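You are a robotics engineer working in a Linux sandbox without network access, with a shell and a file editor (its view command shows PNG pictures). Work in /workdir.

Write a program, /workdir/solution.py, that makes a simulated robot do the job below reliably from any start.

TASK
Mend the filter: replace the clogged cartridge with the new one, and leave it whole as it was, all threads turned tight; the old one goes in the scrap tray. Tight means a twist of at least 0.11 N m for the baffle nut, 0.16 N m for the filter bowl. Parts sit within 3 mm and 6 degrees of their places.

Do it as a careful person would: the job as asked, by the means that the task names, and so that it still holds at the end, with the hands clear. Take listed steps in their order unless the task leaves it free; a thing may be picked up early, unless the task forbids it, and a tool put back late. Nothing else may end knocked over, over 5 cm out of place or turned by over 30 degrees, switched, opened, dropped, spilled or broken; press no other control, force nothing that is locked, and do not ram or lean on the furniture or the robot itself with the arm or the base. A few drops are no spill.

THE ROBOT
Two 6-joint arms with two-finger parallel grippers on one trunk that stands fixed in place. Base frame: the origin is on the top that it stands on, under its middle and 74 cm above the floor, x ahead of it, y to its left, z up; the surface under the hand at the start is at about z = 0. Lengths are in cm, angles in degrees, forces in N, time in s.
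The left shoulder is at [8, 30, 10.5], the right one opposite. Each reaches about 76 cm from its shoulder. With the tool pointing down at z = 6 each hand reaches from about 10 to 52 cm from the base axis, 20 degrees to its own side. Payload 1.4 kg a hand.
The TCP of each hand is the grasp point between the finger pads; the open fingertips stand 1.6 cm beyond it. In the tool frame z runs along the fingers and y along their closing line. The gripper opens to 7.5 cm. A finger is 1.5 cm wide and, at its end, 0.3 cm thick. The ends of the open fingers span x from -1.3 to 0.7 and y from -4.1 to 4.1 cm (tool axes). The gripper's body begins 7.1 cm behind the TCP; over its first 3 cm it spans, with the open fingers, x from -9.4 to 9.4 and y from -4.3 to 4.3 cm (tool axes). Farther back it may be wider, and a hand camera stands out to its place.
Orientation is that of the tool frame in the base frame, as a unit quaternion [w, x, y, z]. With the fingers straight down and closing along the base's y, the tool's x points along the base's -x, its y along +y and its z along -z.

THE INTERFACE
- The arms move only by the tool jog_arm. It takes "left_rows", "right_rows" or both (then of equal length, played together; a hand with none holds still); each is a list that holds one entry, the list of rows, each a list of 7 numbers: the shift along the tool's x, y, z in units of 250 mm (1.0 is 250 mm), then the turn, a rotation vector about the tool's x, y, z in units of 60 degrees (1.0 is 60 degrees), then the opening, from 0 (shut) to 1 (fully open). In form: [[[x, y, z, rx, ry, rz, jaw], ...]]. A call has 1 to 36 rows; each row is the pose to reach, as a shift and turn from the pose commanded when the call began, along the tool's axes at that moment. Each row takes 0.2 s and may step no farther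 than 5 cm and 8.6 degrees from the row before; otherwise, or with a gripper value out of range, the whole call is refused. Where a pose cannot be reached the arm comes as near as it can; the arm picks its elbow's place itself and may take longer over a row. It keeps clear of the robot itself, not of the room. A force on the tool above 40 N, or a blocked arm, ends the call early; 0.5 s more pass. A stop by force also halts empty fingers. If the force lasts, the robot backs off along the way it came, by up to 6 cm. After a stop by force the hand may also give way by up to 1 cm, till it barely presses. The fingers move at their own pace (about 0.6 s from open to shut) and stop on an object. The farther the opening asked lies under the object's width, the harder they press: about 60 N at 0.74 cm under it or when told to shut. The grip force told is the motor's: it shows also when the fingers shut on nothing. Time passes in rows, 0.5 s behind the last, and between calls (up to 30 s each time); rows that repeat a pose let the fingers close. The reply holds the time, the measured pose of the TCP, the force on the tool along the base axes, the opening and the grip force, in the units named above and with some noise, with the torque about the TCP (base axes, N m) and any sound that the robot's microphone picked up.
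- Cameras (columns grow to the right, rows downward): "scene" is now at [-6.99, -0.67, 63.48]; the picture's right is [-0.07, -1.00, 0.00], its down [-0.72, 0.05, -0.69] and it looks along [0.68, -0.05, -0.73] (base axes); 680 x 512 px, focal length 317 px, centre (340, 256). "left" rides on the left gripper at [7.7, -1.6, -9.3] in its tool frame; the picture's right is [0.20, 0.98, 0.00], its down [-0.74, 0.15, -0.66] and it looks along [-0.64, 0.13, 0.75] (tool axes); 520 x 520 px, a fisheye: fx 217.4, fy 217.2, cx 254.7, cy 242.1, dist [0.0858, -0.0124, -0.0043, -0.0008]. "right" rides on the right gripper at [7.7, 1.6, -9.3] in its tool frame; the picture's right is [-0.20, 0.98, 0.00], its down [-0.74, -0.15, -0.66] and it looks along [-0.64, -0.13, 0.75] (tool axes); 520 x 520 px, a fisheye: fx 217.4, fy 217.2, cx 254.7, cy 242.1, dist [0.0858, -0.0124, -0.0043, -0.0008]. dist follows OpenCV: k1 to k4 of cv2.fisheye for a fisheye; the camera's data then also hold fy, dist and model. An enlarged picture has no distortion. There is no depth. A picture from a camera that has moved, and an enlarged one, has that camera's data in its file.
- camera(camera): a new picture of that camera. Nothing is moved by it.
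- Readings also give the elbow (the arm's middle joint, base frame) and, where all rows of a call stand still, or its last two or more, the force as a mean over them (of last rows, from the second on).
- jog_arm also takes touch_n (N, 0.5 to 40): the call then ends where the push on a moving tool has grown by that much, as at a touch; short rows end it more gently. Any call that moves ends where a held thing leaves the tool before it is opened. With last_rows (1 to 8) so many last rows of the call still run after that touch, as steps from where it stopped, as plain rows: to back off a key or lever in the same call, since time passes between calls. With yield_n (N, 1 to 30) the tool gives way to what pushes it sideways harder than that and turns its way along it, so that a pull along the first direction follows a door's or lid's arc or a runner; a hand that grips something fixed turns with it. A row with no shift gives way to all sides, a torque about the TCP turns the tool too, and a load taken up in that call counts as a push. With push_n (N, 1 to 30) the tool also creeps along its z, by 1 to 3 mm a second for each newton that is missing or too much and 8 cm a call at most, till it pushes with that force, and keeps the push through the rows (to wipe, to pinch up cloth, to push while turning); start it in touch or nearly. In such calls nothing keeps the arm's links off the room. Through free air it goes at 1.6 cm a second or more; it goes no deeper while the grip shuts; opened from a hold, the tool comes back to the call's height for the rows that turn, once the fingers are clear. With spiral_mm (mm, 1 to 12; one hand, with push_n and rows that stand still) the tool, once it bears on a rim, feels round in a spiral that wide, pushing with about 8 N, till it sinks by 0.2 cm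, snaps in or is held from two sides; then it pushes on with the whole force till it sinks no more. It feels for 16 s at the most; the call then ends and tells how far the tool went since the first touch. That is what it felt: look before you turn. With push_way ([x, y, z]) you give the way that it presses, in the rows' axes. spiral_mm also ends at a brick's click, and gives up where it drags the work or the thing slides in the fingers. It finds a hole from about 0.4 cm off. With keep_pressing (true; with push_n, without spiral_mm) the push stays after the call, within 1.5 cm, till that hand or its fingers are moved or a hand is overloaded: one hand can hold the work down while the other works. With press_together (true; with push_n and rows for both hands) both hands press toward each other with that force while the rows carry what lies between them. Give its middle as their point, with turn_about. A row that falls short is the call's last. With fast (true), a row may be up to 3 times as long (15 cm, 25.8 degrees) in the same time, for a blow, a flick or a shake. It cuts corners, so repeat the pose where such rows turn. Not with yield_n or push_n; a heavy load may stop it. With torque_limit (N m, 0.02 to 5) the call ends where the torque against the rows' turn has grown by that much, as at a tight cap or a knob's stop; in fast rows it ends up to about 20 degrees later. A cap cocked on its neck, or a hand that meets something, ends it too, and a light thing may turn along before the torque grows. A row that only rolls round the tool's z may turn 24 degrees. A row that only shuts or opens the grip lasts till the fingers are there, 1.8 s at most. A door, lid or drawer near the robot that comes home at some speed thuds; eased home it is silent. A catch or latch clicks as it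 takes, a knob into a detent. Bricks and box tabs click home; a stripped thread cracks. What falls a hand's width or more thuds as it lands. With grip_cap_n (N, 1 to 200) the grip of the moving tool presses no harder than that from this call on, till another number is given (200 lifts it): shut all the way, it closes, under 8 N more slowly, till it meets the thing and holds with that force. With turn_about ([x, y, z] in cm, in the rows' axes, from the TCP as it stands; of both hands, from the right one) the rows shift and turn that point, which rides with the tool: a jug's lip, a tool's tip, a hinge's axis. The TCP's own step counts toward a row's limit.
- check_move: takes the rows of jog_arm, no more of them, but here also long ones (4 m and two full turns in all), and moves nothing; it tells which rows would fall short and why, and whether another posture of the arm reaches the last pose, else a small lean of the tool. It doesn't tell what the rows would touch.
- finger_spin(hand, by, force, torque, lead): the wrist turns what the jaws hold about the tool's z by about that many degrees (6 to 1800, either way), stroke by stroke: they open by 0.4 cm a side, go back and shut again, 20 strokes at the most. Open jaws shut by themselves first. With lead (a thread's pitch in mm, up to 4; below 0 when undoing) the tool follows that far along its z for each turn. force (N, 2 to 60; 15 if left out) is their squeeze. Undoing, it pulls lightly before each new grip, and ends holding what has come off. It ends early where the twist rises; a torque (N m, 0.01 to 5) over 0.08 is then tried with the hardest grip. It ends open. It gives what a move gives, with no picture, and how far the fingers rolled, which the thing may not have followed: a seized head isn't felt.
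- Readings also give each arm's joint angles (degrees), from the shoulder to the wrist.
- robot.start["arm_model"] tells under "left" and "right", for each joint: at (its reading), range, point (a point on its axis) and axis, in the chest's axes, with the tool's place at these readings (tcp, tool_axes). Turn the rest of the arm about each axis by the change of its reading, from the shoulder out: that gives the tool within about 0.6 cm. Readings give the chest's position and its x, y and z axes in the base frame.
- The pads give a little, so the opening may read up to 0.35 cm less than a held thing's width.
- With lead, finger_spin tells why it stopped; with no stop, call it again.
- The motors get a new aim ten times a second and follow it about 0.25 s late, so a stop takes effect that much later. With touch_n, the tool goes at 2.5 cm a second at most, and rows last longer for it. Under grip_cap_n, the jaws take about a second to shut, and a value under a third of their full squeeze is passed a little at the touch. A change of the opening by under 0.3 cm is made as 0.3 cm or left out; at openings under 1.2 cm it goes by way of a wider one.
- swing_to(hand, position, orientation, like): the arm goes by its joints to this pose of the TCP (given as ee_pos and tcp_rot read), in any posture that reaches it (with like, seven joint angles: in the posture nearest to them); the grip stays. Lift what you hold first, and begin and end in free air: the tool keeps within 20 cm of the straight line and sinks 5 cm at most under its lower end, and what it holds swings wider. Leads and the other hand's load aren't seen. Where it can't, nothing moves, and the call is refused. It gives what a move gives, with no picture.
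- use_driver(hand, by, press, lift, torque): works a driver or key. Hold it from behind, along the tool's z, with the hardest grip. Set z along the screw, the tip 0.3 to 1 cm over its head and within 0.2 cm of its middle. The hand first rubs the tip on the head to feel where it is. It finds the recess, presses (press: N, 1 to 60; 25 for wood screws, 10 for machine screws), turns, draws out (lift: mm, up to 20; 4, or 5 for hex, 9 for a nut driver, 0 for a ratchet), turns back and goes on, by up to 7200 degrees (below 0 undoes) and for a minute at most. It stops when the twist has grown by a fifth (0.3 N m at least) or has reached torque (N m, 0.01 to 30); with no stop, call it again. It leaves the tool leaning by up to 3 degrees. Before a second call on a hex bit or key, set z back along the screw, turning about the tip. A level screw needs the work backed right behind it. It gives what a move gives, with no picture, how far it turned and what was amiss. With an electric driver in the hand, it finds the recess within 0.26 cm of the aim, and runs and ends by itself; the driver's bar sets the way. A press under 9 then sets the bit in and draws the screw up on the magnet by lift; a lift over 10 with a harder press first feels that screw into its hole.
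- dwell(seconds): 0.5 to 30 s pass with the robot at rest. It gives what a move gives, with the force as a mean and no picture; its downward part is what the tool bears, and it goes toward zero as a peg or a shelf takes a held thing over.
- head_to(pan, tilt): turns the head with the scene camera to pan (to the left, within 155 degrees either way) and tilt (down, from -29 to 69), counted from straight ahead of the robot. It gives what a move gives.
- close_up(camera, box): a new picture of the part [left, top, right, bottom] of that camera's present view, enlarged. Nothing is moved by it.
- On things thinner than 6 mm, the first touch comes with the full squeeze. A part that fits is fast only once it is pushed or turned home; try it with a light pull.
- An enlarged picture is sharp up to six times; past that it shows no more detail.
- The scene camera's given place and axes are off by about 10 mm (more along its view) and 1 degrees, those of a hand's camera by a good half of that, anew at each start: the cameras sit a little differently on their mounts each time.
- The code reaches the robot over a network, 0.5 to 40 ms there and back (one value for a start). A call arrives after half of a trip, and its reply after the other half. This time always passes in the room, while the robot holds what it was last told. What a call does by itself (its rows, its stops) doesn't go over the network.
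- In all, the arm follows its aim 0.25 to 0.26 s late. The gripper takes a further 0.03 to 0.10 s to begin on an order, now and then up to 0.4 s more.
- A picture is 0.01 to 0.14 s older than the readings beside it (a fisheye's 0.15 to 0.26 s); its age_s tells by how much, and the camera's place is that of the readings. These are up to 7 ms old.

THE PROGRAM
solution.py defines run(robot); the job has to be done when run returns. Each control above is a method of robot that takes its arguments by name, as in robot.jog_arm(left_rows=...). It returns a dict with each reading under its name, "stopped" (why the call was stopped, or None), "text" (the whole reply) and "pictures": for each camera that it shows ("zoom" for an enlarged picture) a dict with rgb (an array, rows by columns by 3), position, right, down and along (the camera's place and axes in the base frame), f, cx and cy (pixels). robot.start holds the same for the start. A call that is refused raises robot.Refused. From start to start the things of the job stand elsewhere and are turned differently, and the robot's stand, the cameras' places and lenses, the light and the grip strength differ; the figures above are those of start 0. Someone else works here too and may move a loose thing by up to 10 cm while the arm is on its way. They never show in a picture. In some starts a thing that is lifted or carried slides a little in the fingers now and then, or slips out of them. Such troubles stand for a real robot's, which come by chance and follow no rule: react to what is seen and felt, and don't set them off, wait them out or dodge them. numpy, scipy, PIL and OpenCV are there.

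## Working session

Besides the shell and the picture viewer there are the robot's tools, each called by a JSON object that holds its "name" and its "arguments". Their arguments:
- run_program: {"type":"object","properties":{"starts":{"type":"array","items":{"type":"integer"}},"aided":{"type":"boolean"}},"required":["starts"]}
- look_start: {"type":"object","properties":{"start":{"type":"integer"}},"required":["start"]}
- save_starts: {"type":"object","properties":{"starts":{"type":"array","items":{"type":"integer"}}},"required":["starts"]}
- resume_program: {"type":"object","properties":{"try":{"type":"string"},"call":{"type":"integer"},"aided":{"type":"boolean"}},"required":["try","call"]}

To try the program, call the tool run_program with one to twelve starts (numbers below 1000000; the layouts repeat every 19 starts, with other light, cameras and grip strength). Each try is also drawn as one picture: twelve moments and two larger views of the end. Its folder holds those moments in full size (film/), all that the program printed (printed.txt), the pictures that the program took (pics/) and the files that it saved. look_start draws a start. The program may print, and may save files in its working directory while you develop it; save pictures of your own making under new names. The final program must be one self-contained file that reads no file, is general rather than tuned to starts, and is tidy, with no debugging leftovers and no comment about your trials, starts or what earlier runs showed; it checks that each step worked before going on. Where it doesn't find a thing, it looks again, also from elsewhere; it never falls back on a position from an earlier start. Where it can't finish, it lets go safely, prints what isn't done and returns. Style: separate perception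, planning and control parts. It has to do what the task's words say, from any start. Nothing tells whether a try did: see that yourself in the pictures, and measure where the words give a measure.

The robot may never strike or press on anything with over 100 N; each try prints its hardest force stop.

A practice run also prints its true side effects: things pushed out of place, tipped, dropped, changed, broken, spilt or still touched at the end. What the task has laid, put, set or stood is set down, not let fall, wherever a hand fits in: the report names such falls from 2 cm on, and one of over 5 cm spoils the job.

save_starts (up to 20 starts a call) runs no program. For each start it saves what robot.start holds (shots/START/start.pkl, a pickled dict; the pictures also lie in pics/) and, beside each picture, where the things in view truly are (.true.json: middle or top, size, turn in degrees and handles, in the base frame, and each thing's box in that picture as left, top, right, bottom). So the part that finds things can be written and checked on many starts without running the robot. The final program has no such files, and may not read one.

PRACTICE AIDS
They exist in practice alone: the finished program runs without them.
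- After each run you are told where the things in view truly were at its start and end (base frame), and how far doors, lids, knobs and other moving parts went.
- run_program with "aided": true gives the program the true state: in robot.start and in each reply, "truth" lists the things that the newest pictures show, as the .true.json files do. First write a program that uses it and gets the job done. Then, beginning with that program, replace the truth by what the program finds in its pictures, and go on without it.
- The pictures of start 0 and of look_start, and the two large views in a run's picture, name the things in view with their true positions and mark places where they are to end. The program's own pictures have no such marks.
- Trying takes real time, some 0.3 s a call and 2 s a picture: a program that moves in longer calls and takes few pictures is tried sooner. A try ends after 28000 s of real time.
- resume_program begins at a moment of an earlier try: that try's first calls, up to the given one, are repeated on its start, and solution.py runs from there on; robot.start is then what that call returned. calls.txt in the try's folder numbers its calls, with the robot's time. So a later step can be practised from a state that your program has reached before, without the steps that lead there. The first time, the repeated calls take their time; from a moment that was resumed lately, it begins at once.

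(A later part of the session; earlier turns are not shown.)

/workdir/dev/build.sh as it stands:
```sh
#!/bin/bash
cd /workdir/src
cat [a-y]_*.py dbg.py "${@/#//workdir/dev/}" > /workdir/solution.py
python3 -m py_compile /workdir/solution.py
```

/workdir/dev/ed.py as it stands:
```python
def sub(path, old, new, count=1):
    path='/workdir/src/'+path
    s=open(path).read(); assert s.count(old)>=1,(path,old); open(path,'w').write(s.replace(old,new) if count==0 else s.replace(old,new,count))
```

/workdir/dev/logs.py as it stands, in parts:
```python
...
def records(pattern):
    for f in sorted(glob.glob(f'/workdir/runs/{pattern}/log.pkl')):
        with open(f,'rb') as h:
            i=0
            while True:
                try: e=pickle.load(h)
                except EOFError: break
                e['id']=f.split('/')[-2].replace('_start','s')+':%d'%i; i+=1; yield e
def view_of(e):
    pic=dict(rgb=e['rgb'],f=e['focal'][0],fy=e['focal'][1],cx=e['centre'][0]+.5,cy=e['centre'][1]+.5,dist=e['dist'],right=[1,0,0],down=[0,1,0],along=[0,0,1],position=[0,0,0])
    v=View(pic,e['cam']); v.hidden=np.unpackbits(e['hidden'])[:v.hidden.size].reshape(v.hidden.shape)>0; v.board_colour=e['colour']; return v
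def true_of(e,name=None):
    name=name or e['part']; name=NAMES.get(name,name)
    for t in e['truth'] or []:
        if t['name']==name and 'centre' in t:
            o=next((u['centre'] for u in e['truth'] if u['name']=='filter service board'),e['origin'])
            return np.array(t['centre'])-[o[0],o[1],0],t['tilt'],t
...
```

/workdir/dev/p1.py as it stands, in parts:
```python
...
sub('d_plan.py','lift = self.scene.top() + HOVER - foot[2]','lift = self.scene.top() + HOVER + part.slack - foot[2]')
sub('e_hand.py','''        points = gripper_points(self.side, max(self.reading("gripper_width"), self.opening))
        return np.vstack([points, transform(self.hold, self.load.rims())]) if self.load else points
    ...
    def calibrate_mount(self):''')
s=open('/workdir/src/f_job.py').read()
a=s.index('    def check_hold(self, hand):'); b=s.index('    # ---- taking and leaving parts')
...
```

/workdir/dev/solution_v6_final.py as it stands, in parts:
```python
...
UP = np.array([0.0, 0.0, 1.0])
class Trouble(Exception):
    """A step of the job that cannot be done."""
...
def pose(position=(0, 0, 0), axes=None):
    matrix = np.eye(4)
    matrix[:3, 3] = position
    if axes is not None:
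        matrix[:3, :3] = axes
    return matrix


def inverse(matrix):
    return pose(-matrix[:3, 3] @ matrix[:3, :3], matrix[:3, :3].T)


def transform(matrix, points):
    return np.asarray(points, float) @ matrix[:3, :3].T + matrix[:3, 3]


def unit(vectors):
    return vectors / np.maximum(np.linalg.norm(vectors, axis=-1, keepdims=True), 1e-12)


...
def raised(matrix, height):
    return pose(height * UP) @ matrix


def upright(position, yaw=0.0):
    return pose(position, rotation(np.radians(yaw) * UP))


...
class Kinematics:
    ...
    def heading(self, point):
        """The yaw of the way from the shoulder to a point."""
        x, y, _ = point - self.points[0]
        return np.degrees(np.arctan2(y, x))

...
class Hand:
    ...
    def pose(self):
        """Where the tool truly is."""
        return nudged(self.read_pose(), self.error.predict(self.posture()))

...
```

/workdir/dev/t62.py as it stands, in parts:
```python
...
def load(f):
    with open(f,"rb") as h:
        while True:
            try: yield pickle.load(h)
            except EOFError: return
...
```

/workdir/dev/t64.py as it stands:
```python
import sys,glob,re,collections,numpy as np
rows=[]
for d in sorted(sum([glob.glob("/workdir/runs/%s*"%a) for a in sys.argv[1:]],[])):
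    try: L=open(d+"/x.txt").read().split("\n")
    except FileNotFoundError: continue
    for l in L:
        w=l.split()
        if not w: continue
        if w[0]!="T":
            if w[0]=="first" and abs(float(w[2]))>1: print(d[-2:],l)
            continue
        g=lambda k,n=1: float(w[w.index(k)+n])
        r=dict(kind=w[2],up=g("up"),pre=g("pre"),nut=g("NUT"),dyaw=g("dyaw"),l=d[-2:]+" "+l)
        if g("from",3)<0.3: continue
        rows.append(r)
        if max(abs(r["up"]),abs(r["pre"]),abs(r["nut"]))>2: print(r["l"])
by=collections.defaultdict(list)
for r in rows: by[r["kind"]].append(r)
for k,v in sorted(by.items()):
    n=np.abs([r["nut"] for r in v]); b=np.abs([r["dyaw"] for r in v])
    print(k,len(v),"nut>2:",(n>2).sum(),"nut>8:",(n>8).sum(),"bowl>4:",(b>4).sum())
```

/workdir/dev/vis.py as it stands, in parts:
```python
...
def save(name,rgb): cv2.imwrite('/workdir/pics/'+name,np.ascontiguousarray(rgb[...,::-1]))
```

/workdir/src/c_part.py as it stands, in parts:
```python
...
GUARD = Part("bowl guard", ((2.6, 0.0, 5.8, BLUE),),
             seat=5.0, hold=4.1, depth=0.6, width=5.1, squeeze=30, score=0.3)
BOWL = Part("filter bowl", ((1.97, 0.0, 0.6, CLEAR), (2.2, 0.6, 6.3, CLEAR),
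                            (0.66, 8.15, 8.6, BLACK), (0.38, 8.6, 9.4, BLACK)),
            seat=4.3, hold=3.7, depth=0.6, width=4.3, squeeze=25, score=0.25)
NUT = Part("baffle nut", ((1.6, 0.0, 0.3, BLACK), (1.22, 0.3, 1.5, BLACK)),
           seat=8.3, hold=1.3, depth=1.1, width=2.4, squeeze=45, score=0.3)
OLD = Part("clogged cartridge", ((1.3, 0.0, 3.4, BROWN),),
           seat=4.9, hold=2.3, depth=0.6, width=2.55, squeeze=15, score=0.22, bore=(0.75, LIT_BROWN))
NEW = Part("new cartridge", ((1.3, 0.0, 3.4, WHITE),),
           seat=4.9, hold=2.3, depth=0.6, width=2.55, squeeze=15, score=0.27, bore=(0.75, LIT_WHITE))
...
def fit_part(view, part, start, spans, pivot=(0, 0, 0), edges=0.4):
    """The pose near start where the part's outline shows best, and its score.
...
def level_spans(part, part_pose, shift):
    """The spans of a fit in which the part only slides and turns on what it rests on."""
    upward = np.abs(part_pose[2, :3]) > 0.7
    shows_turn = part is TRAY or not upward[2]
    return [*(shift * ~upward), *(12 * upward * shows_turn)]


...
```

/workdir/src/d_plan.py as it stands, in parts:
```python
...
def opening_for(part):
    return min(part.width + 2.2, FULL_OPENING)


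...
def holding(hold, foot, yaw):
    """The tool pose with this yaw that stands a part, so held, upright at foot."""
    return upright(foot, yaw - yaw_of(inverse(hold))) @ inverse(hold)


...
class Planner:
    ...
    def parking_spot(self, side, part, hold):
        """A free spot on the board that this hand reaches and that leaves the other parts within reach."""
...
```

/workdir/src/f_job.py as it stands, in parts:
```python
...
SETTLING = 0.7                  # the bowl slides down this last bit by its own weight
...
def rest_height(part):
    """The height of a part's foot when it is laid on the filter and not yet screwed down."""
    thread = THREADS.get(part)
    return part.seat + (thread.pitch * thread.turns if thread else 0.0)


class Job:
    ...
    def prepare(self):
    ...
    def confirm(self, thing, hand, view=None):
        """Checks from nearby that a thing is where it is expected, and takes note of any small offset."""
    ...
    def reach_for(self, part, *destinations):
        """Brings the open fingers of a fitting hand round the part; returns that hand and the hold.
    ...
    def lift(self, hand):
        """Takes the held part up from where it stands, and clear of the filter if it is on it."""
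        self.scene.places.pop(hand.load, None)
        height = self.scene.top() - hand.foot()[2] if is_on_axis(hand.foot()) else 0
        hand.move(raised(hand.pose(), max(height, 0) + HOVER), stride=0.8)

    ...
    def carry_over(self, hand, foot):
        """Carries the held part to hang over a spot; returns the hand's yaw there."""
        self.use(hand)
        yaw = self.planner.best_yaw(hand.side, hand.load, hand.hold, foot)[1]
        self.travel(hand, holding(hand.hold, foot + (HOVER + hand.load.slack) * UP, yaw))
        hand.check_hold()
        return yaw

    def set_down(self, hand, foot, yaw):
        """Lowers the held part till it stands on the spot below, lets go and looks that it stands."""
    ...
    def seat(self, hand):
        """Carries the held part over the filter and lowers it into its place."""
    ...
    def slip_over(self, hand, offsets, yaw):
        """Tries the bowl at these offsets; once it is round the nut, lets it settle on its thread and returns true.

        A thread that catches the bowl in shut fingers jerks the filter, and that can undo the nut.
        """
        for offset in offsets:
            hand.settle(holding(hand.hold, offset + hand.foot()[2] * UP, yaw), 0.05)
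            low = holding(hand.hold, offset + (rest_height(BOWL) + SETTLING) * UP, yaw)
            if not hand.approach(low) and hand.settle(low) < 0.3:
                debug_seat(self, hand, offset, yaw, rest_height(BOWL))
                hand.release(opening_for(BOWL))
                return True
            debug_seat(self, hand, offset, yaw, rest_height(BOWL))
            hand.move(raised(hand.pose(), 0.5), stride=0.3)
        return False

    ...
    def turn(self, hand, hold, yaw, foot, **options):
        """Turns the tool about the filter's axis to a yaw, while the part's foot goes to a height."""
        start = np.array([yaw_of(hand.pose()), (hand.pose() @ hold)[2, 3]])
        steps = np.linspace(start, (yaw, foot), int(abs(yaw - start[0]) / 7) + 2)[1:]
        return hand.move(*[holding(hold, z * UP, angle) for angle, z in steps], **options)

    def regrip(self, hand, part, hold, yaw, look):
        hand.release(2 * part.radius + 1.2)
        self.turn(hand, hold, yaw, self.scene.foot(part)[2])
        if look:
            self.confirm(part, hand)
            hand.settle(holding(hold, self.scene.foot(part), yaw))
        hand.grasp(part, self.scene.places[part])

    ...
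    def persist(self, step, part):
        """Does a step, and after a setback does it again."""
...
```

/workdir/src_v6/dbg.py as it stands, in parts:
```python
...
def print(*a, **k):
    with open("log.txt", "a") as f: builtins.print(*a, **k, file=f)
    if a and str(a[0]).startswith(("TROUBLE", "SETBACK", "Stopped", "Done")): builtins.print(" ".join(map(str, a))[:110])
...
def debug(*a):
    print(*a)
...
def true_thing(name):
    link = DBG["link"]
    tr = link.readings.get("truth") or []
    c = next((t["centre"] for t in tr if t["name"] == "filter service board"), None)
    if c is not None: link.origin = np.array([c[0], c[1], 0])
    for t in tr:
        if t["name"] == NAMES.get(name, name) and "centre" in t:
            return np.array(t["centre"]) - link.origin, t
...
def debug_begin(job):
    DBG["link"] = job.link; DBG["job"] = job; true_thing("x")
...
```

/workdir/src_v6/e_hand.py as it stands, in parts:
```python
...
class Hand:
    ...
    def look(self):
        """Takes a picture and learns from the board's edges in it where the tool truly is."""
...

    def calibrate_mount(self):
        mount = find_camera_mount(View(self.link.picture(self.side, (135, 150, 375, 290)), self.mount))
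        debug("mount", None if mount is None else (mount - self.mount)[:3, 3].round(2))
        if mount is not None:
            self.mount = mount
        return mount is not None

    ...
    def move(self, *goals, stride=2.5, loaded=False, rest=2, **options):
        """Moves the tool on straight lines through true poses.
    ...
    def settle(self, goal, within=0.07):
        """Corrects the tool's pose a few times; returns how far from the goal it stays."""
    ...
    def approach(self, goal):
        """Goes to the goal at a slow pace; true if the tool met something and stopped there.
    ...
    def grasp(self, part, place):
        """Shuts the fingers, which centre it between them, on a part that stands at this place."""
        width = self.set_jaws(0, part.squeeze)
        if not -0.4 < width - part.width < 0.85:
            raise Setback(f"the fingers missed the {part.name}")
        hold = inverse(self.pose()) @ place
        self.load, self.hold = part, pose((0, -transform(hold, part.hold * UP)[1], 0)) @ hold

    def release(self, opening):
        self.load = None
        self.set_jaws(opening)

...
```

View /tmp/m.png

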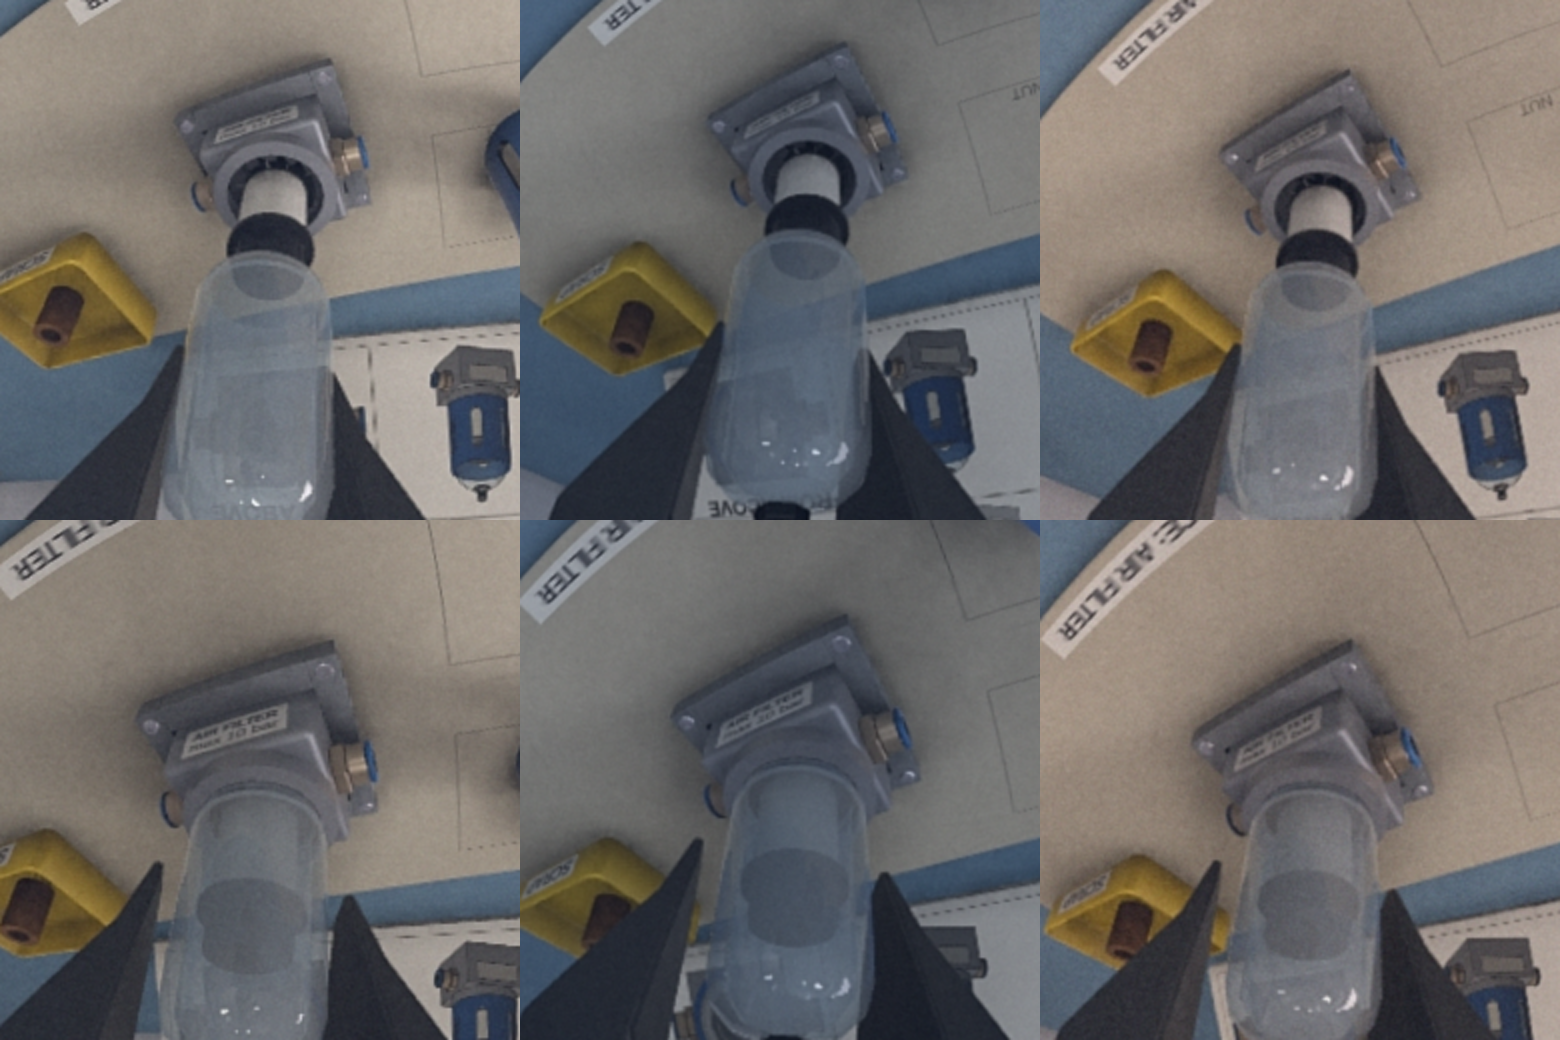

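```bash
cd /workdir; dev/build.sh; cat > dev/t66.py <<'E'
from logs import *
import collections
last={}
for pat in ("03[0-6]_*","05[23]_*"):
    for e in records(pat):
        if e["name"]=="hold" and e["part"]=="filter bowl" and e["truth"] and np.hypot(*e["expected"][:2,3])<.6 and 10<e["expected"][2,3]<12:
            last.setdefault(e["id"].split(":")[0],e)
rows=[]
for k,e in last.items():
    v=view_of(e); exp=e["expected"]
    tb,tn=true_of(e),true_of(e,"baffle nut")
    if tb is None or tn is None: continue
    toward=unit(np.r_[-v.pose[:2,3],0]); yaw=np.arctan2(toward[1],toward[0])-np.arctan2(1.6,10.7)*-1
    across=np.cross(UP,toward)
    mid=transform(exp,[0,0,BOWL.height/2])
    true_rel=(tb[0]-tn[0])@across; est_rel=mid@across
    out=[true_rel-est_rel]
    for part in (NUT,NEW):
        start=upright(part.seat*UP)
        p,s=fit_part(v,part,start,level_spans(part,start,1.0))
        out+=[-(p[:3,3]@across),s]
    p,s=fit_part(v,BOWL,exp,(.4,.4,0,0,0,0),edges=.6)
    out+=[(p-exp)[:3,3]@across,s,((tb[0]-tn[0])-mid)@toward]
    rows.append(out); print(k,np.round(out,2))
R=np.array(rows); rms=lambda x:np.sqrt(np.mean(x**2))
print(len(R),"now",rms(R[:,0]),"nut",rms(R[:,0]-R[:,1]),"new",rms(R[:,0]-R[:,3]),"nut+bowl",rms(R[:,0]-R[:,1]-R[:,5]),"new+bowl",rms(R[:,0]-R[:,3]-R[:,5]),"fore",rms(R[:,7]), "means",R.mean(0))
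E
cd dev; timeout 560 python3 t66.py | tail -30
```

```text
035s67 [-0.11 -0.11  0.35 -0.1   0.23 -0.03  0.43 -0.1 ]
036s63 [ 0.01 -0.02  0.35 -0.14  0.33  0.07  0.53 -0.04]
036s64 [ 0.02 -0.03  0.33 -0.11  0.33  0.06  0.49 -0.03]
036s67 [-0.05 -0.05  0.36 -0.08  0.25 -0.    0.43 -0.  ]
036s68 [-0.03 -0.06  0.38 -0.09  0.22  0.06  0.45  0.12]
036s69 [0.05 0.04 0.34 0.02 0.24 0.04 0.45 0.03]
036s70 [-0.06 -0.01  0.4  -0.04  0.25 -0.01  0.5   0.08]
036s71 [-0.    0.06  0.41  0.02  0.31 -0.02  0.4  -0.05]
036s72 [-0.05 -0.11  0.33 -0.08  0.25 -0.03  0.37  0.02]
036s73 [-0.18 -0.12  0.34 -0.15  0.26  0.07  0.44  0.07]
036s74 [ 0.04 -0.01  0.34 -0.02  0.26  0.02  0.45  0.01]
036s75 [-0.   -0.04  0.36 -0.04  0.24  0.03  0.51 -0.  ]
036s76 [-0.04 -0.02  0.4  -0.04  0.29  0.03  0.42  0.05]
052s77 [ 0.02 -0.08  0.29 -0.12  0.23  0.02  0.46  0.14]
052s78 [0.03 0.05 0.37 0.03 0.29 0.06 0.45 0.06]
052s79 [-0.07 -0.05  0.31 -0.05  0.34 -0.03  0.36  0.09]
052s80 [ 0.01 -0.02  0.36 -0.1   0.33  0.02  0.47 -0.04]
053s81 [ 0.08  0.1   0.37  0.08  0.25 -0.03  0.5   0.05]
053s82 [-0.06 -0.1   0.35 -0.08  0.27  0.03  0.52 -0.01]
053s83 [ 0.02  0.    0.32 -0.02  0.3   0.03  0.43  0.05]
053s84 [-0.11 -0.06  0.36 -0.08  0.25  0.03  0.48  0.24]
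053s85 [-0.06 -0.07  0.36 -0.08  0.25  0.01  0.55  0.04]
053s86 [-0.04 -0.11  0.36 -0.16  0.26  0.06  0.39  0.06]
053s87 [-0.13 -0.15  0.34 -0.09  0.25  0.08  0.45  0.1 ]
053s88 [ 0.06  0.05  0.34  0.04  0.27 -0.    0.53  0.08]
053s89 [0.01 0.03 0.35 0.03 0.31 0.11 0.45 0.03]
053s90 [ 0.01 -0.06  0.35 -0.09  0.3   0.07  0.4  -0.08]
053s91 [-0.14 -0.1   0.38 -0.08  0.26  0.02  0.53  0.1 ]
053s92 [-0.11 -0.11  0.35 -0.13  0.31  0.03  0.52  0.11]
61 now 0.08000016386034167 nut 0.04168528693668807 new 0.06411923375586734 nut+bowl 0.053953290541914695 new+bowl 0.056295327084965124 fore 0.08954635529773014 means [-0.02 -0.03  0.35 -0.05  0.28  0.02  0.46  0.03]
```

```bash
cd /workdir/dev; cat > t67.py <<'E'
from logs import *
last={}
for pat in ("03[0-6]_*","05[23]_*"):
    for e in records(pat):
        if e["name"]=="hold" and e["part"]=="filter bowl" and e["truth"] and np.hypot(*e["expected"][:2,3])<.6 and 10<e["expected"][2,3]<12:
            last.setdefault(e["id"].split(":")[0],e)
rows=[]
for k,e in last.items():
    v=view_of(e); exp=e["expected"]
    tb,tn=true_of(e),true_of(e,"baffle nut")
    if tb is None or tn is None: continue
    toward=unit(np.r_[-v.pose[:2,3],0]); across=np.cross(UP,toward)
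    mid=transform(exp,[0,0,BOWL.height/2])
    err=(tb[0]-tn[0])*[1,1,0]+tb[0]*UP-mid
    start=upright(NUT.seat*UP)
    n,s=fit_part(v,NUT,start,level_spans(NUT,start,1.0))
    start=upright(NEW.seat*UP)
    c,s=fit_part(v,NEW,start,level_spans(NEW,start,1.0))
    b,s=fit_part(v,BOWL,exp,(.4,.4,0,0,0,0),edges=.6)
    b3,s=fit_part(v,BOWL,exp,(.4,.4,.4,0,0,0),edges=.6)
    rows.append([err@toward,err[2],tn[0]@toward,n[:3,3]@toward,c[:3,3]@toward,(b-exp)[:3,3]@toward,(b3-exp)[:3,3]@toward,(b3-exp)[2,3],tb[1]])
R=np.array(rows); np.save("/tmp/R.npy",R)
print("cols err errz nuttrue nutfit newfit bowlfit b3 b3z tilt"); print("mean",R.mean(0)); print("sd",R.std(0).round(3)); print(np.corrcoef(R.T))
for cols in ([3],[5],[3,5],[3,4,5],[3,5,6],[3,6]):
    A=np.c_[R[:,cols],np.ones(len(R))]; k,*_=np.linalg.lstsq(A,R[:,0],rcond=None); print(cols,k,(R[:,0]-A@k).std().round(3))
print("plain",(R[:,0]+R[:,3]-R[:,5]).mean(),(R[:,0]+R[:,3]-R[:,5]).std(), "nut only",(R[:,0]+R[:,3]).mean(),(R[:,0]+R[:,3]).std())
E
timeout 560 python3 t67.py
```

```text
cols err errz nuttrue nutfit newfit bowlfit b3 b3z tilt
mean [ 0.03 -0.04  0.    0.08 -0.34  0.03  0.04 -0.02  0.3 ]
sd [0.09 0.1  0.   0.05 0.31 0.09 0.1  0.08 0.49]
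[[ 1.   -0.32   nan -0.03 -0.09  0.19  0.76 -0.54 -0.18]
 [-0.32  1.     nan  0.15  0.22  0.56 -0.09  0.64 -0.29]
 [  nan   nan   nan   nan   nan   nan   nan   nan   nan]
 [-0.03  0.15   nan  1.    0.21  0.09  0.05 -0.01  0.01]
 [-0.09  0.22   nan  0.21  1.    0.26 -0.14  0.35 -0.11]
 [ 0.19  0.56   nan  0.09  0.26  1.    0.43  0.32 -0.3 ]
 [ 0.76 -0.09   nan  0.05 -0.14  0.43  1.   -0.62 -0.29]
 [-0.54  0.64   nan -0.01  0.35  0.32 -0.62  1.   -0.01]
 [-0.18 -0.29   nan  0.01 -0.11 -0.3  -0.29 -0.01  1.  ]]
[3] [-0.06  0.03] 0.085
[5] [0.18 0.02] 0.083
[3, 5] [-0.09  0.18  0.03] 0.083
[3, 4, 5] [-0.04 -0.04  0.21  0.01] 0.083
[3, 5, 6] [-0.11 -0.15  0.7   0.01] 0.053
[3, 6] [-0.13  0.64  0.01] 0.055
plain 0.07961522491601909 0.11916658549703467 nut only 0.10616833512554016 0.09656021999181835
numpy/lib/_function_base_impl.py:3065: RuntimeWarning: invalid value encountered in divide
  c /= stddev[:, None]
numpy/lib/_function_base_impl.py:3066: RuntimeWarning: invalid value encountered in divide
  c /= stddev[None, :]
```

```bash
cd /workdir; cp -r src src_v7a; cd dev; python3 - <<'P'
from ed import sub
sub("f_job.py",'''        """Tries the bowl at these offsets; once it is round the nut, lets it settle on its thread and returns true.

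        A thread that catches the bowl in shut fingers jerks the filter, and that can undo the nut.
        """
''','''        """Tries the bowl at these offsets; true once it is round the nut and has settled on its thread.

        A thread that catches the bowl off centre jerks the filter, and with the fingers shut that can undo the nut.
        """
        view = hand.look()
        hand.refine_hold(view)
        self.confirm(NUT, hand, view)
''')
sub("e_hand.py",'''    def calibrate_mount(self):''','''    def refine_hold(self, view):
        """Corrects where the held part is taken to lie between the fingers by most of what a view shows."""
        place, score = fit_part(view, self.load, self.pose() @ self.hold, (0.4, 0.4, 0.4, 0, 0, 0), edges=0.6)
        if score > self.load.score:
            shift = (inverse(self.pose()) @ place - self.hold)[:3, 3]
            debug("  REFINE", shift.round(2), "score %.2f" % score)
            self.hold = pose(shift * (0.7, 0, 0.7)) @ self.hold

    def calibrate_mount(self):''')
P
cat ed.py; cat > x10.py <<'E'

CYCLES = 54
def xlog(*a):
    with open("x.txt", "a") as f: builtins.print(*a, file=f)
def wrap(a): return (a + 180) % 360 - 180
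def record(*a, **k): pass
def xstate():
    h, n, b = (true_thing(k) for k in ("filter head", "baffle nut", "filter bowl"))
    if not (h and n and b): return np.nan, np.full(3, np.nan), np.nan, np.nan, np.nan
    return n[1]["yaw"] - h[1]["yaw"], (b[0] - h[0] - [0, 0, 4.4]).round(2), b[1]["yaw"], b[1]["tilt"], h[0][2]
class XJob(Job):
    kind = "old"; count = 0
    def slip_over(self, hand, offsets, yaw):
        if self.kind != "old":
            view = hand.look()
            hand.refine_hold(view)
            self.confirm(NUT, hand, view)
        for k, offset in enumerate(offsets):
            hand.settle(holding(hand.hold, offset + hand.foot()[2] * UP, yaw), 0.05)
            low = holding(hand.hold, offset + (rest_height(BOWL) + SETTLING) * UP, yaw)
            if not hand.approach(low) and hand.settle(low) < 0.3:
                if self.kind == "look":
                    hand.look(); hand.settle(low, 0.05)
                s = xstate()
                hand.release(opening_for(BOWL))
                e = xstate(); self.count += 1
                xlog("T", self.count, self.kind, "state %.0f" % wrap(s[0] - self.tight), "up 0 pre 0", "NUT %+.0f" % wrap(e[0] - s[0]), "dyaw %+.0f" % wrap(e[2] - s[2]), "from", *s[1], "tilt", s[3], "to", *e[1], e[3], "head", e[4].round(1), "try", k, "yaw %.0f" % yaw)
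                return True
            xlog("blocked", self.kind)
            hand.move(raised(hand.pose(), 0.5), stride=0.3)
        return False
def run(robot):
    job = XJob(robot); debug_begin(job)
    job.prepare()
    for part in (GUARD, BOWL, NUT, OLD): job.persist(job.take_off, part)
    for part in (NEW, NUT): job.persist(job.put_on, part)
    job.tight = true_thing("baffle nut")[1]["yaw"] - true_thing("filter head")[1]["yaw"]
    rest = rest_height(BOWL)
    def cycle(part):
        hand, hold = job.reach_for(BOWL, rest * UP)
        hand.grasp(BOWL, job.scene.places[BOWL])
        job.lift(hand)
        job.seat(hand)
        if xstate()[4] > 5.5: raise Trouble("head out")
        middle = hand.arm.heading(np.zeros(3))
        job.regrip(hand, BOWL, hold, middle, look=False)
        for _ in range(5):
            job.turn(hand, hold, middle + 25, rest)
            hand.move(raised(hand.pose(), 0.5), stride=0.25)
            if xstate()[1][2] > 0.2: break
            job.regrip(hand, BOWL, hold, middle - 60, look=False)
        job.lift(hand)
        foot = job.spot if hasattr(job, "spot") else job.planner.parking_spot(hand.side, hand.load, hand.hold)
        job.spot = foot
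        job.set_down(hand, foot, job.carry_over(hand, foot))
    try:
        for k in range(CYCLES):
            job.kind = ("old", "new", "look")[k % 3]
            job.persist(cycle, BOWL)
    except Trouble as t:
        xlog("END", t)
E
./build.sh x10.py && echo ok
```

```text
def sub(path, old, new, count=1):
    path='/workdir/src/'+path
    s=open(path).read(); assert s.count(old)>=1,(path,old); open(path,'w').write(s.replace(old,new) if count==0 else s.replace(old,new,count))
ok
```

{"name": "run_program", "arguments": {"starts": [88,84,91,86], "aided": true}}

```text
start 88: the program crashed; ended at 283 s after 191 calls; force stops 3, the hardest at 43 N; side effects: none; picture: runs/055_start88/film.png
truly, at the start (base frame, cm): cartridge middle [29.0, 6.7, 2.5], turned -6.0 degrees; baffle nut middle [34.0, 14.0, 9.0], turned -90.0 degrees; filter bowl middle [34.0, 14.0, 9.0], turned -90.0 degrees; bowl guard middle [34.0, 14.0, 7.9], turned -90.0 degrees; clogged cartridge middle [34.0, 14.0, 6.6], turned -90.0 degrees; scrap tray top [38.5, -3.5, 1.2], turned -90.0 degrees; yellow cloth middle [26.6, -33.0, 1.7], its own corners [[36.7, -30.4, 0.8], [34.6, -38.5, 0.1], [21.4, -36.5, 0.1], [21.7, -22.9, 0.1]], 29% lying open; filter head middle [34.0, 14.0, 5.2], turned -90.0 degrees; filter service board middle [34.0, 14.0, 1.0], turned -90.0 degrees; filter leaflet middle [59.9, 19.2, 13.3], turned -96.0 degrees; scrap tray middle [38.5, -3.5, 2.2], turned -90.0 degrees; grey t-shirt middle [30.7, 61.7, 4.4], its own corners (two of the hem, then the upper outer ends) [[31.6, 52.3, 0.4], [28.8, 62.7, 0.2], [43.6, 53.6, 1.2], [24.8, 54.8, 0.1]], the middle of its top edge [34.0, 72.7, 0.4], 12% lying open
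truly, at the end (base frame, cm): cartridge middle [29.0, 6.7, 2.5], turned -6.0 degrees; baffle nut middle [34.1, 12.9, 9.3], turned -90.0 degrees; filter bowl middle [34.1, 12.9, 9.3], turned -90.0 degrees; bowl guard middle [34.1, 13.0, 8.3], turned -78.0 degrees; clogged cartridge middle [34.1, 13.3, 6.9], turned -90.0 degrees; scrap tray top [38.5, -3.5, 1.2], turned -90.0 degrees; filter head middle [34.1, 13.5, 5.5], turned -90.0 degrees; filter service board middle [34.0, 14.0, 1.0], turned -90.0 degrees; scrap tray middle [38.5, -3.5, 2.2], turned -90.0 degrees; filter leaflet middle [59.9, 19.2, 13.3], turned -96.0 degrees; grey t-shirt middle [30.7, 61.7, 4.4], its own corners (two of the hem, then the upper outer ends) [[31.6, 52.3, 0.4], [28.8, 62.7, 0.2], [43.6, 53.6, 1.2], [24.8, 54.8, 0.1]], the middle of its top edge [34.0, 72.7, 0.4], 12% lying open
SETBACK the bowl guard does not come off t108
SETBACK the bowl guard does not come out of its catch t173
SETBACK the bowl guard does not come out of its catch t231
SETBACK the bowl guard does not come out of its catch t283
Traceback (most recent call last):
  File "solution.py", line 1810, in run
    for part in (GUARD, BOWL, NUT, OLD): job.persist(job.take_off, part)
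                                         ~~~~~~~~~~~^^^^^^^^^^^^^^^^^^^^
  File "solution.py", line 1677, in persist
    raise Trouble(reason)
<run_path>.Trouble: the bowl guard does not come out of its catch

start 84: the program ran to its end; ended at 4459 s after 2822 calls; force stops 0; side effects: none; picture: runs/055_start84/film.png
truly, at the start (base frame, cm): cartridge middle [33.9, 17.4, 2.5], turned -106.0 degrees; baffle nut middle [34.0, 4.0, 9.0], turned -90.0 degrees; filter bowl middle [34.0, 4.0, 9.0], turned -90.0 degrees; bowl guard middle [34.0, 4.0, 7.9], turned -90.0 degrees; clogged cartridge middle [34.0, 4.0, 6.6], turned -90.0 degrees; scrap tray top [38.5, -13.5, 1.2], turned -90.0 degrees; scrap tray middle [38.5, -13.5, 2.2], turned -90.0 degrees; yellow cloth middle [26.6, -43.0, 1.7], its own corners [[36.7, -40.4, 0.8], [34.6, -48.5, 0.1], [21.4, -46.5, 0.1], [21.7, -32.9, 0.1]], 29% lying open; grey t-shirt middle [30.7, 51.7, 4.4], its own corners (two of the hem, then the upper outer ends) [[31.6, 42.3, 0.4], [28.8, 52.7, 0.2], [43.6, 43.6, 1.2], [24.8, 44.8, 0.1]], the middle of its top edge [34.0, 62.7, 0.4], 12% lying open; filter head middle [34.0, 4.0, 5.2], turned -90.0 degrees; filter service board middle [34.0, 4.0, 1.0], turned -90.0 degrees; filter leaflet middle [60.5, 3.1, 13.3], turned -95.0 degrees
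truly, at the end (base frame, cm): cartridge middle [34.0, 3.9, 6.6], turned 146.0 degrees; baffle nut middle [34.0, 3.9, 9.0], turned 61.0 degrees; filter bowl middle [27.5, 16.7, 5.5], turned -112.0 degrees; bowl guard middle [40.5, 25.1, 3.7], turned -53.0 degrees; clogged cartridge middle [38.3, -13.6, 2.9], turned -144.0 degrees; scrap tray top [38.5, -13.5, 1.2], turned -90.0 degrees; filter head middle [34.0, 3.9, 5.2], turned -89.0 degrees; filter service board middle [34.0, 4.0, 1.0], turned -90.0 degrees; yellow cloth middle [26.6, -43.0, 1.7], its own corners [[36.7, -40.4, 0.8], [34.6, -48.5, 0.1], [21.4, -46.5, 0.1], [21.7, -32.9, 0.1]], 29% lying open; scrap tray middle [38.5, -13.5, 2.2], turned -90.0 degrees; filter leaflet middle [60.5, 3.1, 13.3], turned -95.0 degrees; grey t-shirt middle [30.7, 51.7, 4.4], its own corners (two of the hem, then the upper outer ends) [[31.6, 42.3, 0.4], [28.8, 52.7, 0.2], [43.6, 43.6, 1.2], [24.8, 44.8, 0.1]], the middle of its top edge [34.0, 62.7, 0.4], 12% lying open

start 91: the program ran to its end; ended at 2236 s after 1305 calls; force stops 0; side effects: none; picture: runs/055_start91/film.png
truly, at the start (base frame, cm): cartridge middle [36.1, 15.0, 2.5], turned 38.0 degrees; baffle nut middle [34.0, 4.0, 9.0], turned -90.0 degrees; filter bowl middle [34.0, 4.0, 9.0], turned -90.0 degrees; bowl guard middle [34.0, 4.0, 7.9], turned -90.0 degrees; clogged cartridge middle [34.0, 4.0, 6.6], turned -90.0 degrees; scrap tray top [38.5, -13.5, 1.2], turned -90.0 degrees; scrap tray middle [38.5, -13.5, 2.2], turned -90.0 degrees; yellow cloth middle [26.6, -43.0, 1.7], its own corners [[36.7, -40.4, 0.8], [34.6, -48.5, 0.1], [21.4, -46.5, 0.1], [21.7, -32.9, 0.1]], 29% lying open; grey t-shirt middle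 [30.7, 51.7, 4.4], its own corners (two of the hem, then the upper outer ends) [[31.6, 42.3, 0.4], [28.8, 52.7, 0.2], [43.6, 43.6, 1.2], [24.8, 44.8, 0.1]], the middle of its top edge [34.0, 62.7, 0.4], 12% lying open; filter head middle [34.0, 4.0, 5.2], turned -90.0 degrees; filter service board middle [34.0, 4.0, 1.0], turned -90.0 degrees; filter leaflet middle [58.6, 1.4, 13.3], turned -94.0 degrees
truly, at the end (base frame, cm): cartridge middle [34.0, 4.0, 6.6], turned 35.0 degrees; baffle nut middle [34.0, 4.0, 9.0], turned 69.0 degrees; filter bowl middle [32.1, 12.6, 2.9], turned -56.0 degrees; bowl guard middle [38.2, 16.6, 3.7], turned -39.0 degrees; clogged cartridge middle [39.4, -13.5, 2.9], turned -142.0 degrees; scrap tray top [38.5, -13.5, 1.2], turned -90.0 degrees; filter head middle [34.0, 4.0, 5.2], turned -89.0 degrees; scrap tray middle [38.5, -13.5, 2.2], turned -90.0 degrees; grey t-shirt middle [30.7, 51.7, 4.4], its own corners (two of the hem, then the upper outer ends) [[31.6, 42.3, 0.4], [28.8, 52.7, 0.2], [43.6, 43.6, 1.2], [24.8, 44.8, 0.1]], the middle of its top edge [34.0, 62.7, 0.4], 12% lying open; filter service board middle [34.0, 4.0, 1.0], turned -90.0 degrees; filter leaflet middle [58.6, 1.4, 13.3], turned -94.0 degrees; yellow cloth middle [26.6, -43.0, 1.7], its own corners [[36.7, -40.4, 0.8], [34.6, -48.5, 0.1], [21.4, -46.5, 0.1], [21.7, -32.9, 0.1]], 29% lying open
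SETBACK the filter bowl slipped out of the fingers t2052
SETBACK lost filter bowl t2052
SETBACK the filter bowl slipped out of the fingers t2124
SETBACK lost filter bowl t2124

start 86: the program ran to its end; ended at 1043 s after 544 calls; force stops 0; side effects: none; picture: runs/055_start86/film.png
truly, at the start (base frame, cm): cartridge middle [31.1, 16.1, 2.5], turned 132.0 degrees; baffle nut middle [34.0, -1.0, 9.0], turned -90.0 degrees; filter bowl middle [34.0, -1.0, 9.0], turned -90.0 degrees; bowl guard middle [34.0, -1.0, 7.9], turned -90.0 degrees; scrap tray top [38.5, -18.5, 1.2], turned -90.0 degrees; scrap tray middle [38.5, -18.5, 2.2], turned -90.0 degrees; grey t-shirt middle [30.7, 46.7, 4.4], its own corners (two of the hem, then the upper outer ends) [[31.6, 37.3, 0.4], [28.8, 47.7, 0.2], [43.6, 38.6, 1.2], [24.8, 39.8, 0.1]], the middle of its top edge [34.0, 57.7, 0.4], 12% lying open; yellow cloth middle [26.6, -48.0, 1.7], its own corners [[36.7, -45.4, 0.8], [34.6, -53.5, 0.1], [21.4, -51.5, 0.1], [21.7, -37.9, 0.1]], 29% lying open; filter leaflet middle [57.0, 6.3, 13.3], turned -92.0 degrees; filter head middle [34.0, -1.0, 5.2], turned -90.0 degrees; filter service board middle [34.0, -1.0, 1.0], turned -90.0 degrees
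truly, at the end (base frame, cm): cartridge middle [33.0, -0.7, 7.1], turned 109.0 degrees; baffle nut middle [32.4, -0.6, 9.5], turned 76.0 degrees; filter bowl middle [32.3, -0.6, 10.1], turned 68.0 degrees; bowl guard middle [40.5, 11.3, 3.7], turned -70.0 degrees; clogged cartridge middle [38.4, -18.6, 2.9], turned -130.0 degrees; scrap tray top [38.5, -18.5, 1.2], turned -90.0 degrees; grey t-shirt middle [30.7, 46.7, 4.4], its own corners (two of the hem, then the upper outer ends) [[31.6, 37.3, 0.4], [28.8, 47.7, 0.2], [43.6, 38.6, 1.2], [24.8, 39.8, 0.1]], the middle of its top edge [34.0, 57.7, 0.4], 12% lying open; yellow cloth middle [26.6, -48.0, 1.7], its own corners [[36.7, -45.4, 0.8], [34.6, -53.5, 0.1], [21.4, -51.5, 0.1], [21.7, -37.9, 0.1]], 29% lying open; scrap tray middle [38.5, -18.5, 2.2], turned -90.0 degrees; filter head middle [33.2, -0.8, 5.7], turned -91.0 degrees; filter service board middle [34.0, -1.0, 1.0], turned -90.0 degrees; filter leaflet middle [57.0, 6.3, 13.3], turned -92.0 degrees
SETBACK the filter bowl slipped out of the fingers t1026
```

```bash
cd /workdir; for d in runs/055*; do echo $d; cat $d/x.txt 2>/dev/null | grep -v "NUT [+-][01] dyaw [+-][0-3] " | cut -c1-150; done; python3 dev/t64.py 055 | tail -3; tail -12 runs/055_start86/log.txt | cut -c1-250
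```

```text
runs/055_start84
T 5 new state 1 up 0 pre 0 NUT -1 dyaw +4 from -0.1 -0.1 0.6 tilt 0 to 0.0 0.0 -0.0 0 head 5.2 try 0 yaw -45
T 9 look state 1 up 0 pre 0 NUT +0 dyaw -23 from -0.2 -0.1 0.7 tilt 0 to 0.0 0.0 -0.0 0 head 5.2 try 0 yaw -45
blocked look
T 18 look state 1 up 0 pre 0 NUT +0 dyaw -5 from -0.2 0.0 0.7 tilt 0 to 0.0 0.0 -0.0 0 head 5.2 try 1 yaw -45
blocked old
blocked old
blocked old
T 31 old state 1 up 0 pre 0 NUT +3 dyaw -107 from 0.0 -0.2 0.6 tilt 0 to 0.0 0.0 -0.0 0 head 5.2 try 2 yaw -45
T 40 old state 4 up 0 pre 0 NUT -2 dyaw +101 from 0.0 -0.2 0.6 tilt 0 to 0.0 0.0 -0.0 0 head 5.2 try 0 yaw -45
T 52 old state 2 up 0 pre 0 NUT -2 dyaw +64 from -0.1 -0.2 0.7 tilt 0 to 0.0 0.0 -0.0 0 head 5.2 try 0 yaw -45
blocked look
runs/055_start86
END no hand can get at the filter bowl
runs/055_start88
runs/055_start91
blocked old
T 17 new state 0 up 0 pre 0 NUT +0 dyaw -52 from -0.1 0.2 0.7 tilt 0 to 0.0 0.0 -0.0 0 head 5.2 try 0 yaw -42
END the filter bowl is not to be found
look 24 nut>2: 0 nut>8: 0 bowl>4: 2
new 24 nut>2: 0 nut>8: 0 bowl>4: 1
old 25 nut>2: 1 nut>8: 0 bowl>4: 3
PLAN filter bowl left lean 28 yaw -47 merit 0.92
   l t1032 7 [-0.28 0.25 16.98 y-47 l28 s-0] lag [-0.09 0.04 -0.03|0.1 0.3 0.1] F 2 -3 1.5 Tz 0.02 w 6.5 0  
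  fix l [-0.10 -0.01 -0.00|0.1 -0.0 -0.2] sd 0.26
  CONFIRM filter bowl [ 0.09 -0.47  4.9 ] score 0.09 ERR [ 1.79 -0.87 -0.5 ] y67.0 t12
  SEARCH filter bowl [-0.33 11.23  0.8 ] score 0.27 ERR [ 1.37 10.83 -4.6 ] y67.0 t12
PLAN filter bowl left lean 20 yaw 11 merit 0.95
   l t1036 11 [-0.53 10.89 12.96 y10 l20 s0] lag [0.01 -0.30 0.07|-0.0 0.0 -0.6] F 2 -2 1.1 Tz -0.05 w 6.5 0  
  fix l [0.04 -0.12 0.08|-0.0 0.0 -0.1] sd 0.14
  CONFIRM filter bowl [-1.23 10.74  0.8 ] score 0.22 ERR [ 0.47 10.34 -4.6 ] y68.0 t12
  SEARCH filter bowl [-0.68  9.05  0.8 ] score 0.23 ERR [ 1.02  8.65 -4.6 ] y68.0 t12
   l t1043 22 [-4.49 37.72 23.13 y0 l28 s0] lag [-0.11 0.16 0.13|0.1 -0.3 0.3] F -1 -1 -1.8 Tz 0.04 w 6.5 0  
  SEARCH filter bowl [ 13.44 -11.14   0.  ] score 0.33 ERR [ 15.14 -11.54  -5.4 ] y68.0 t12
```

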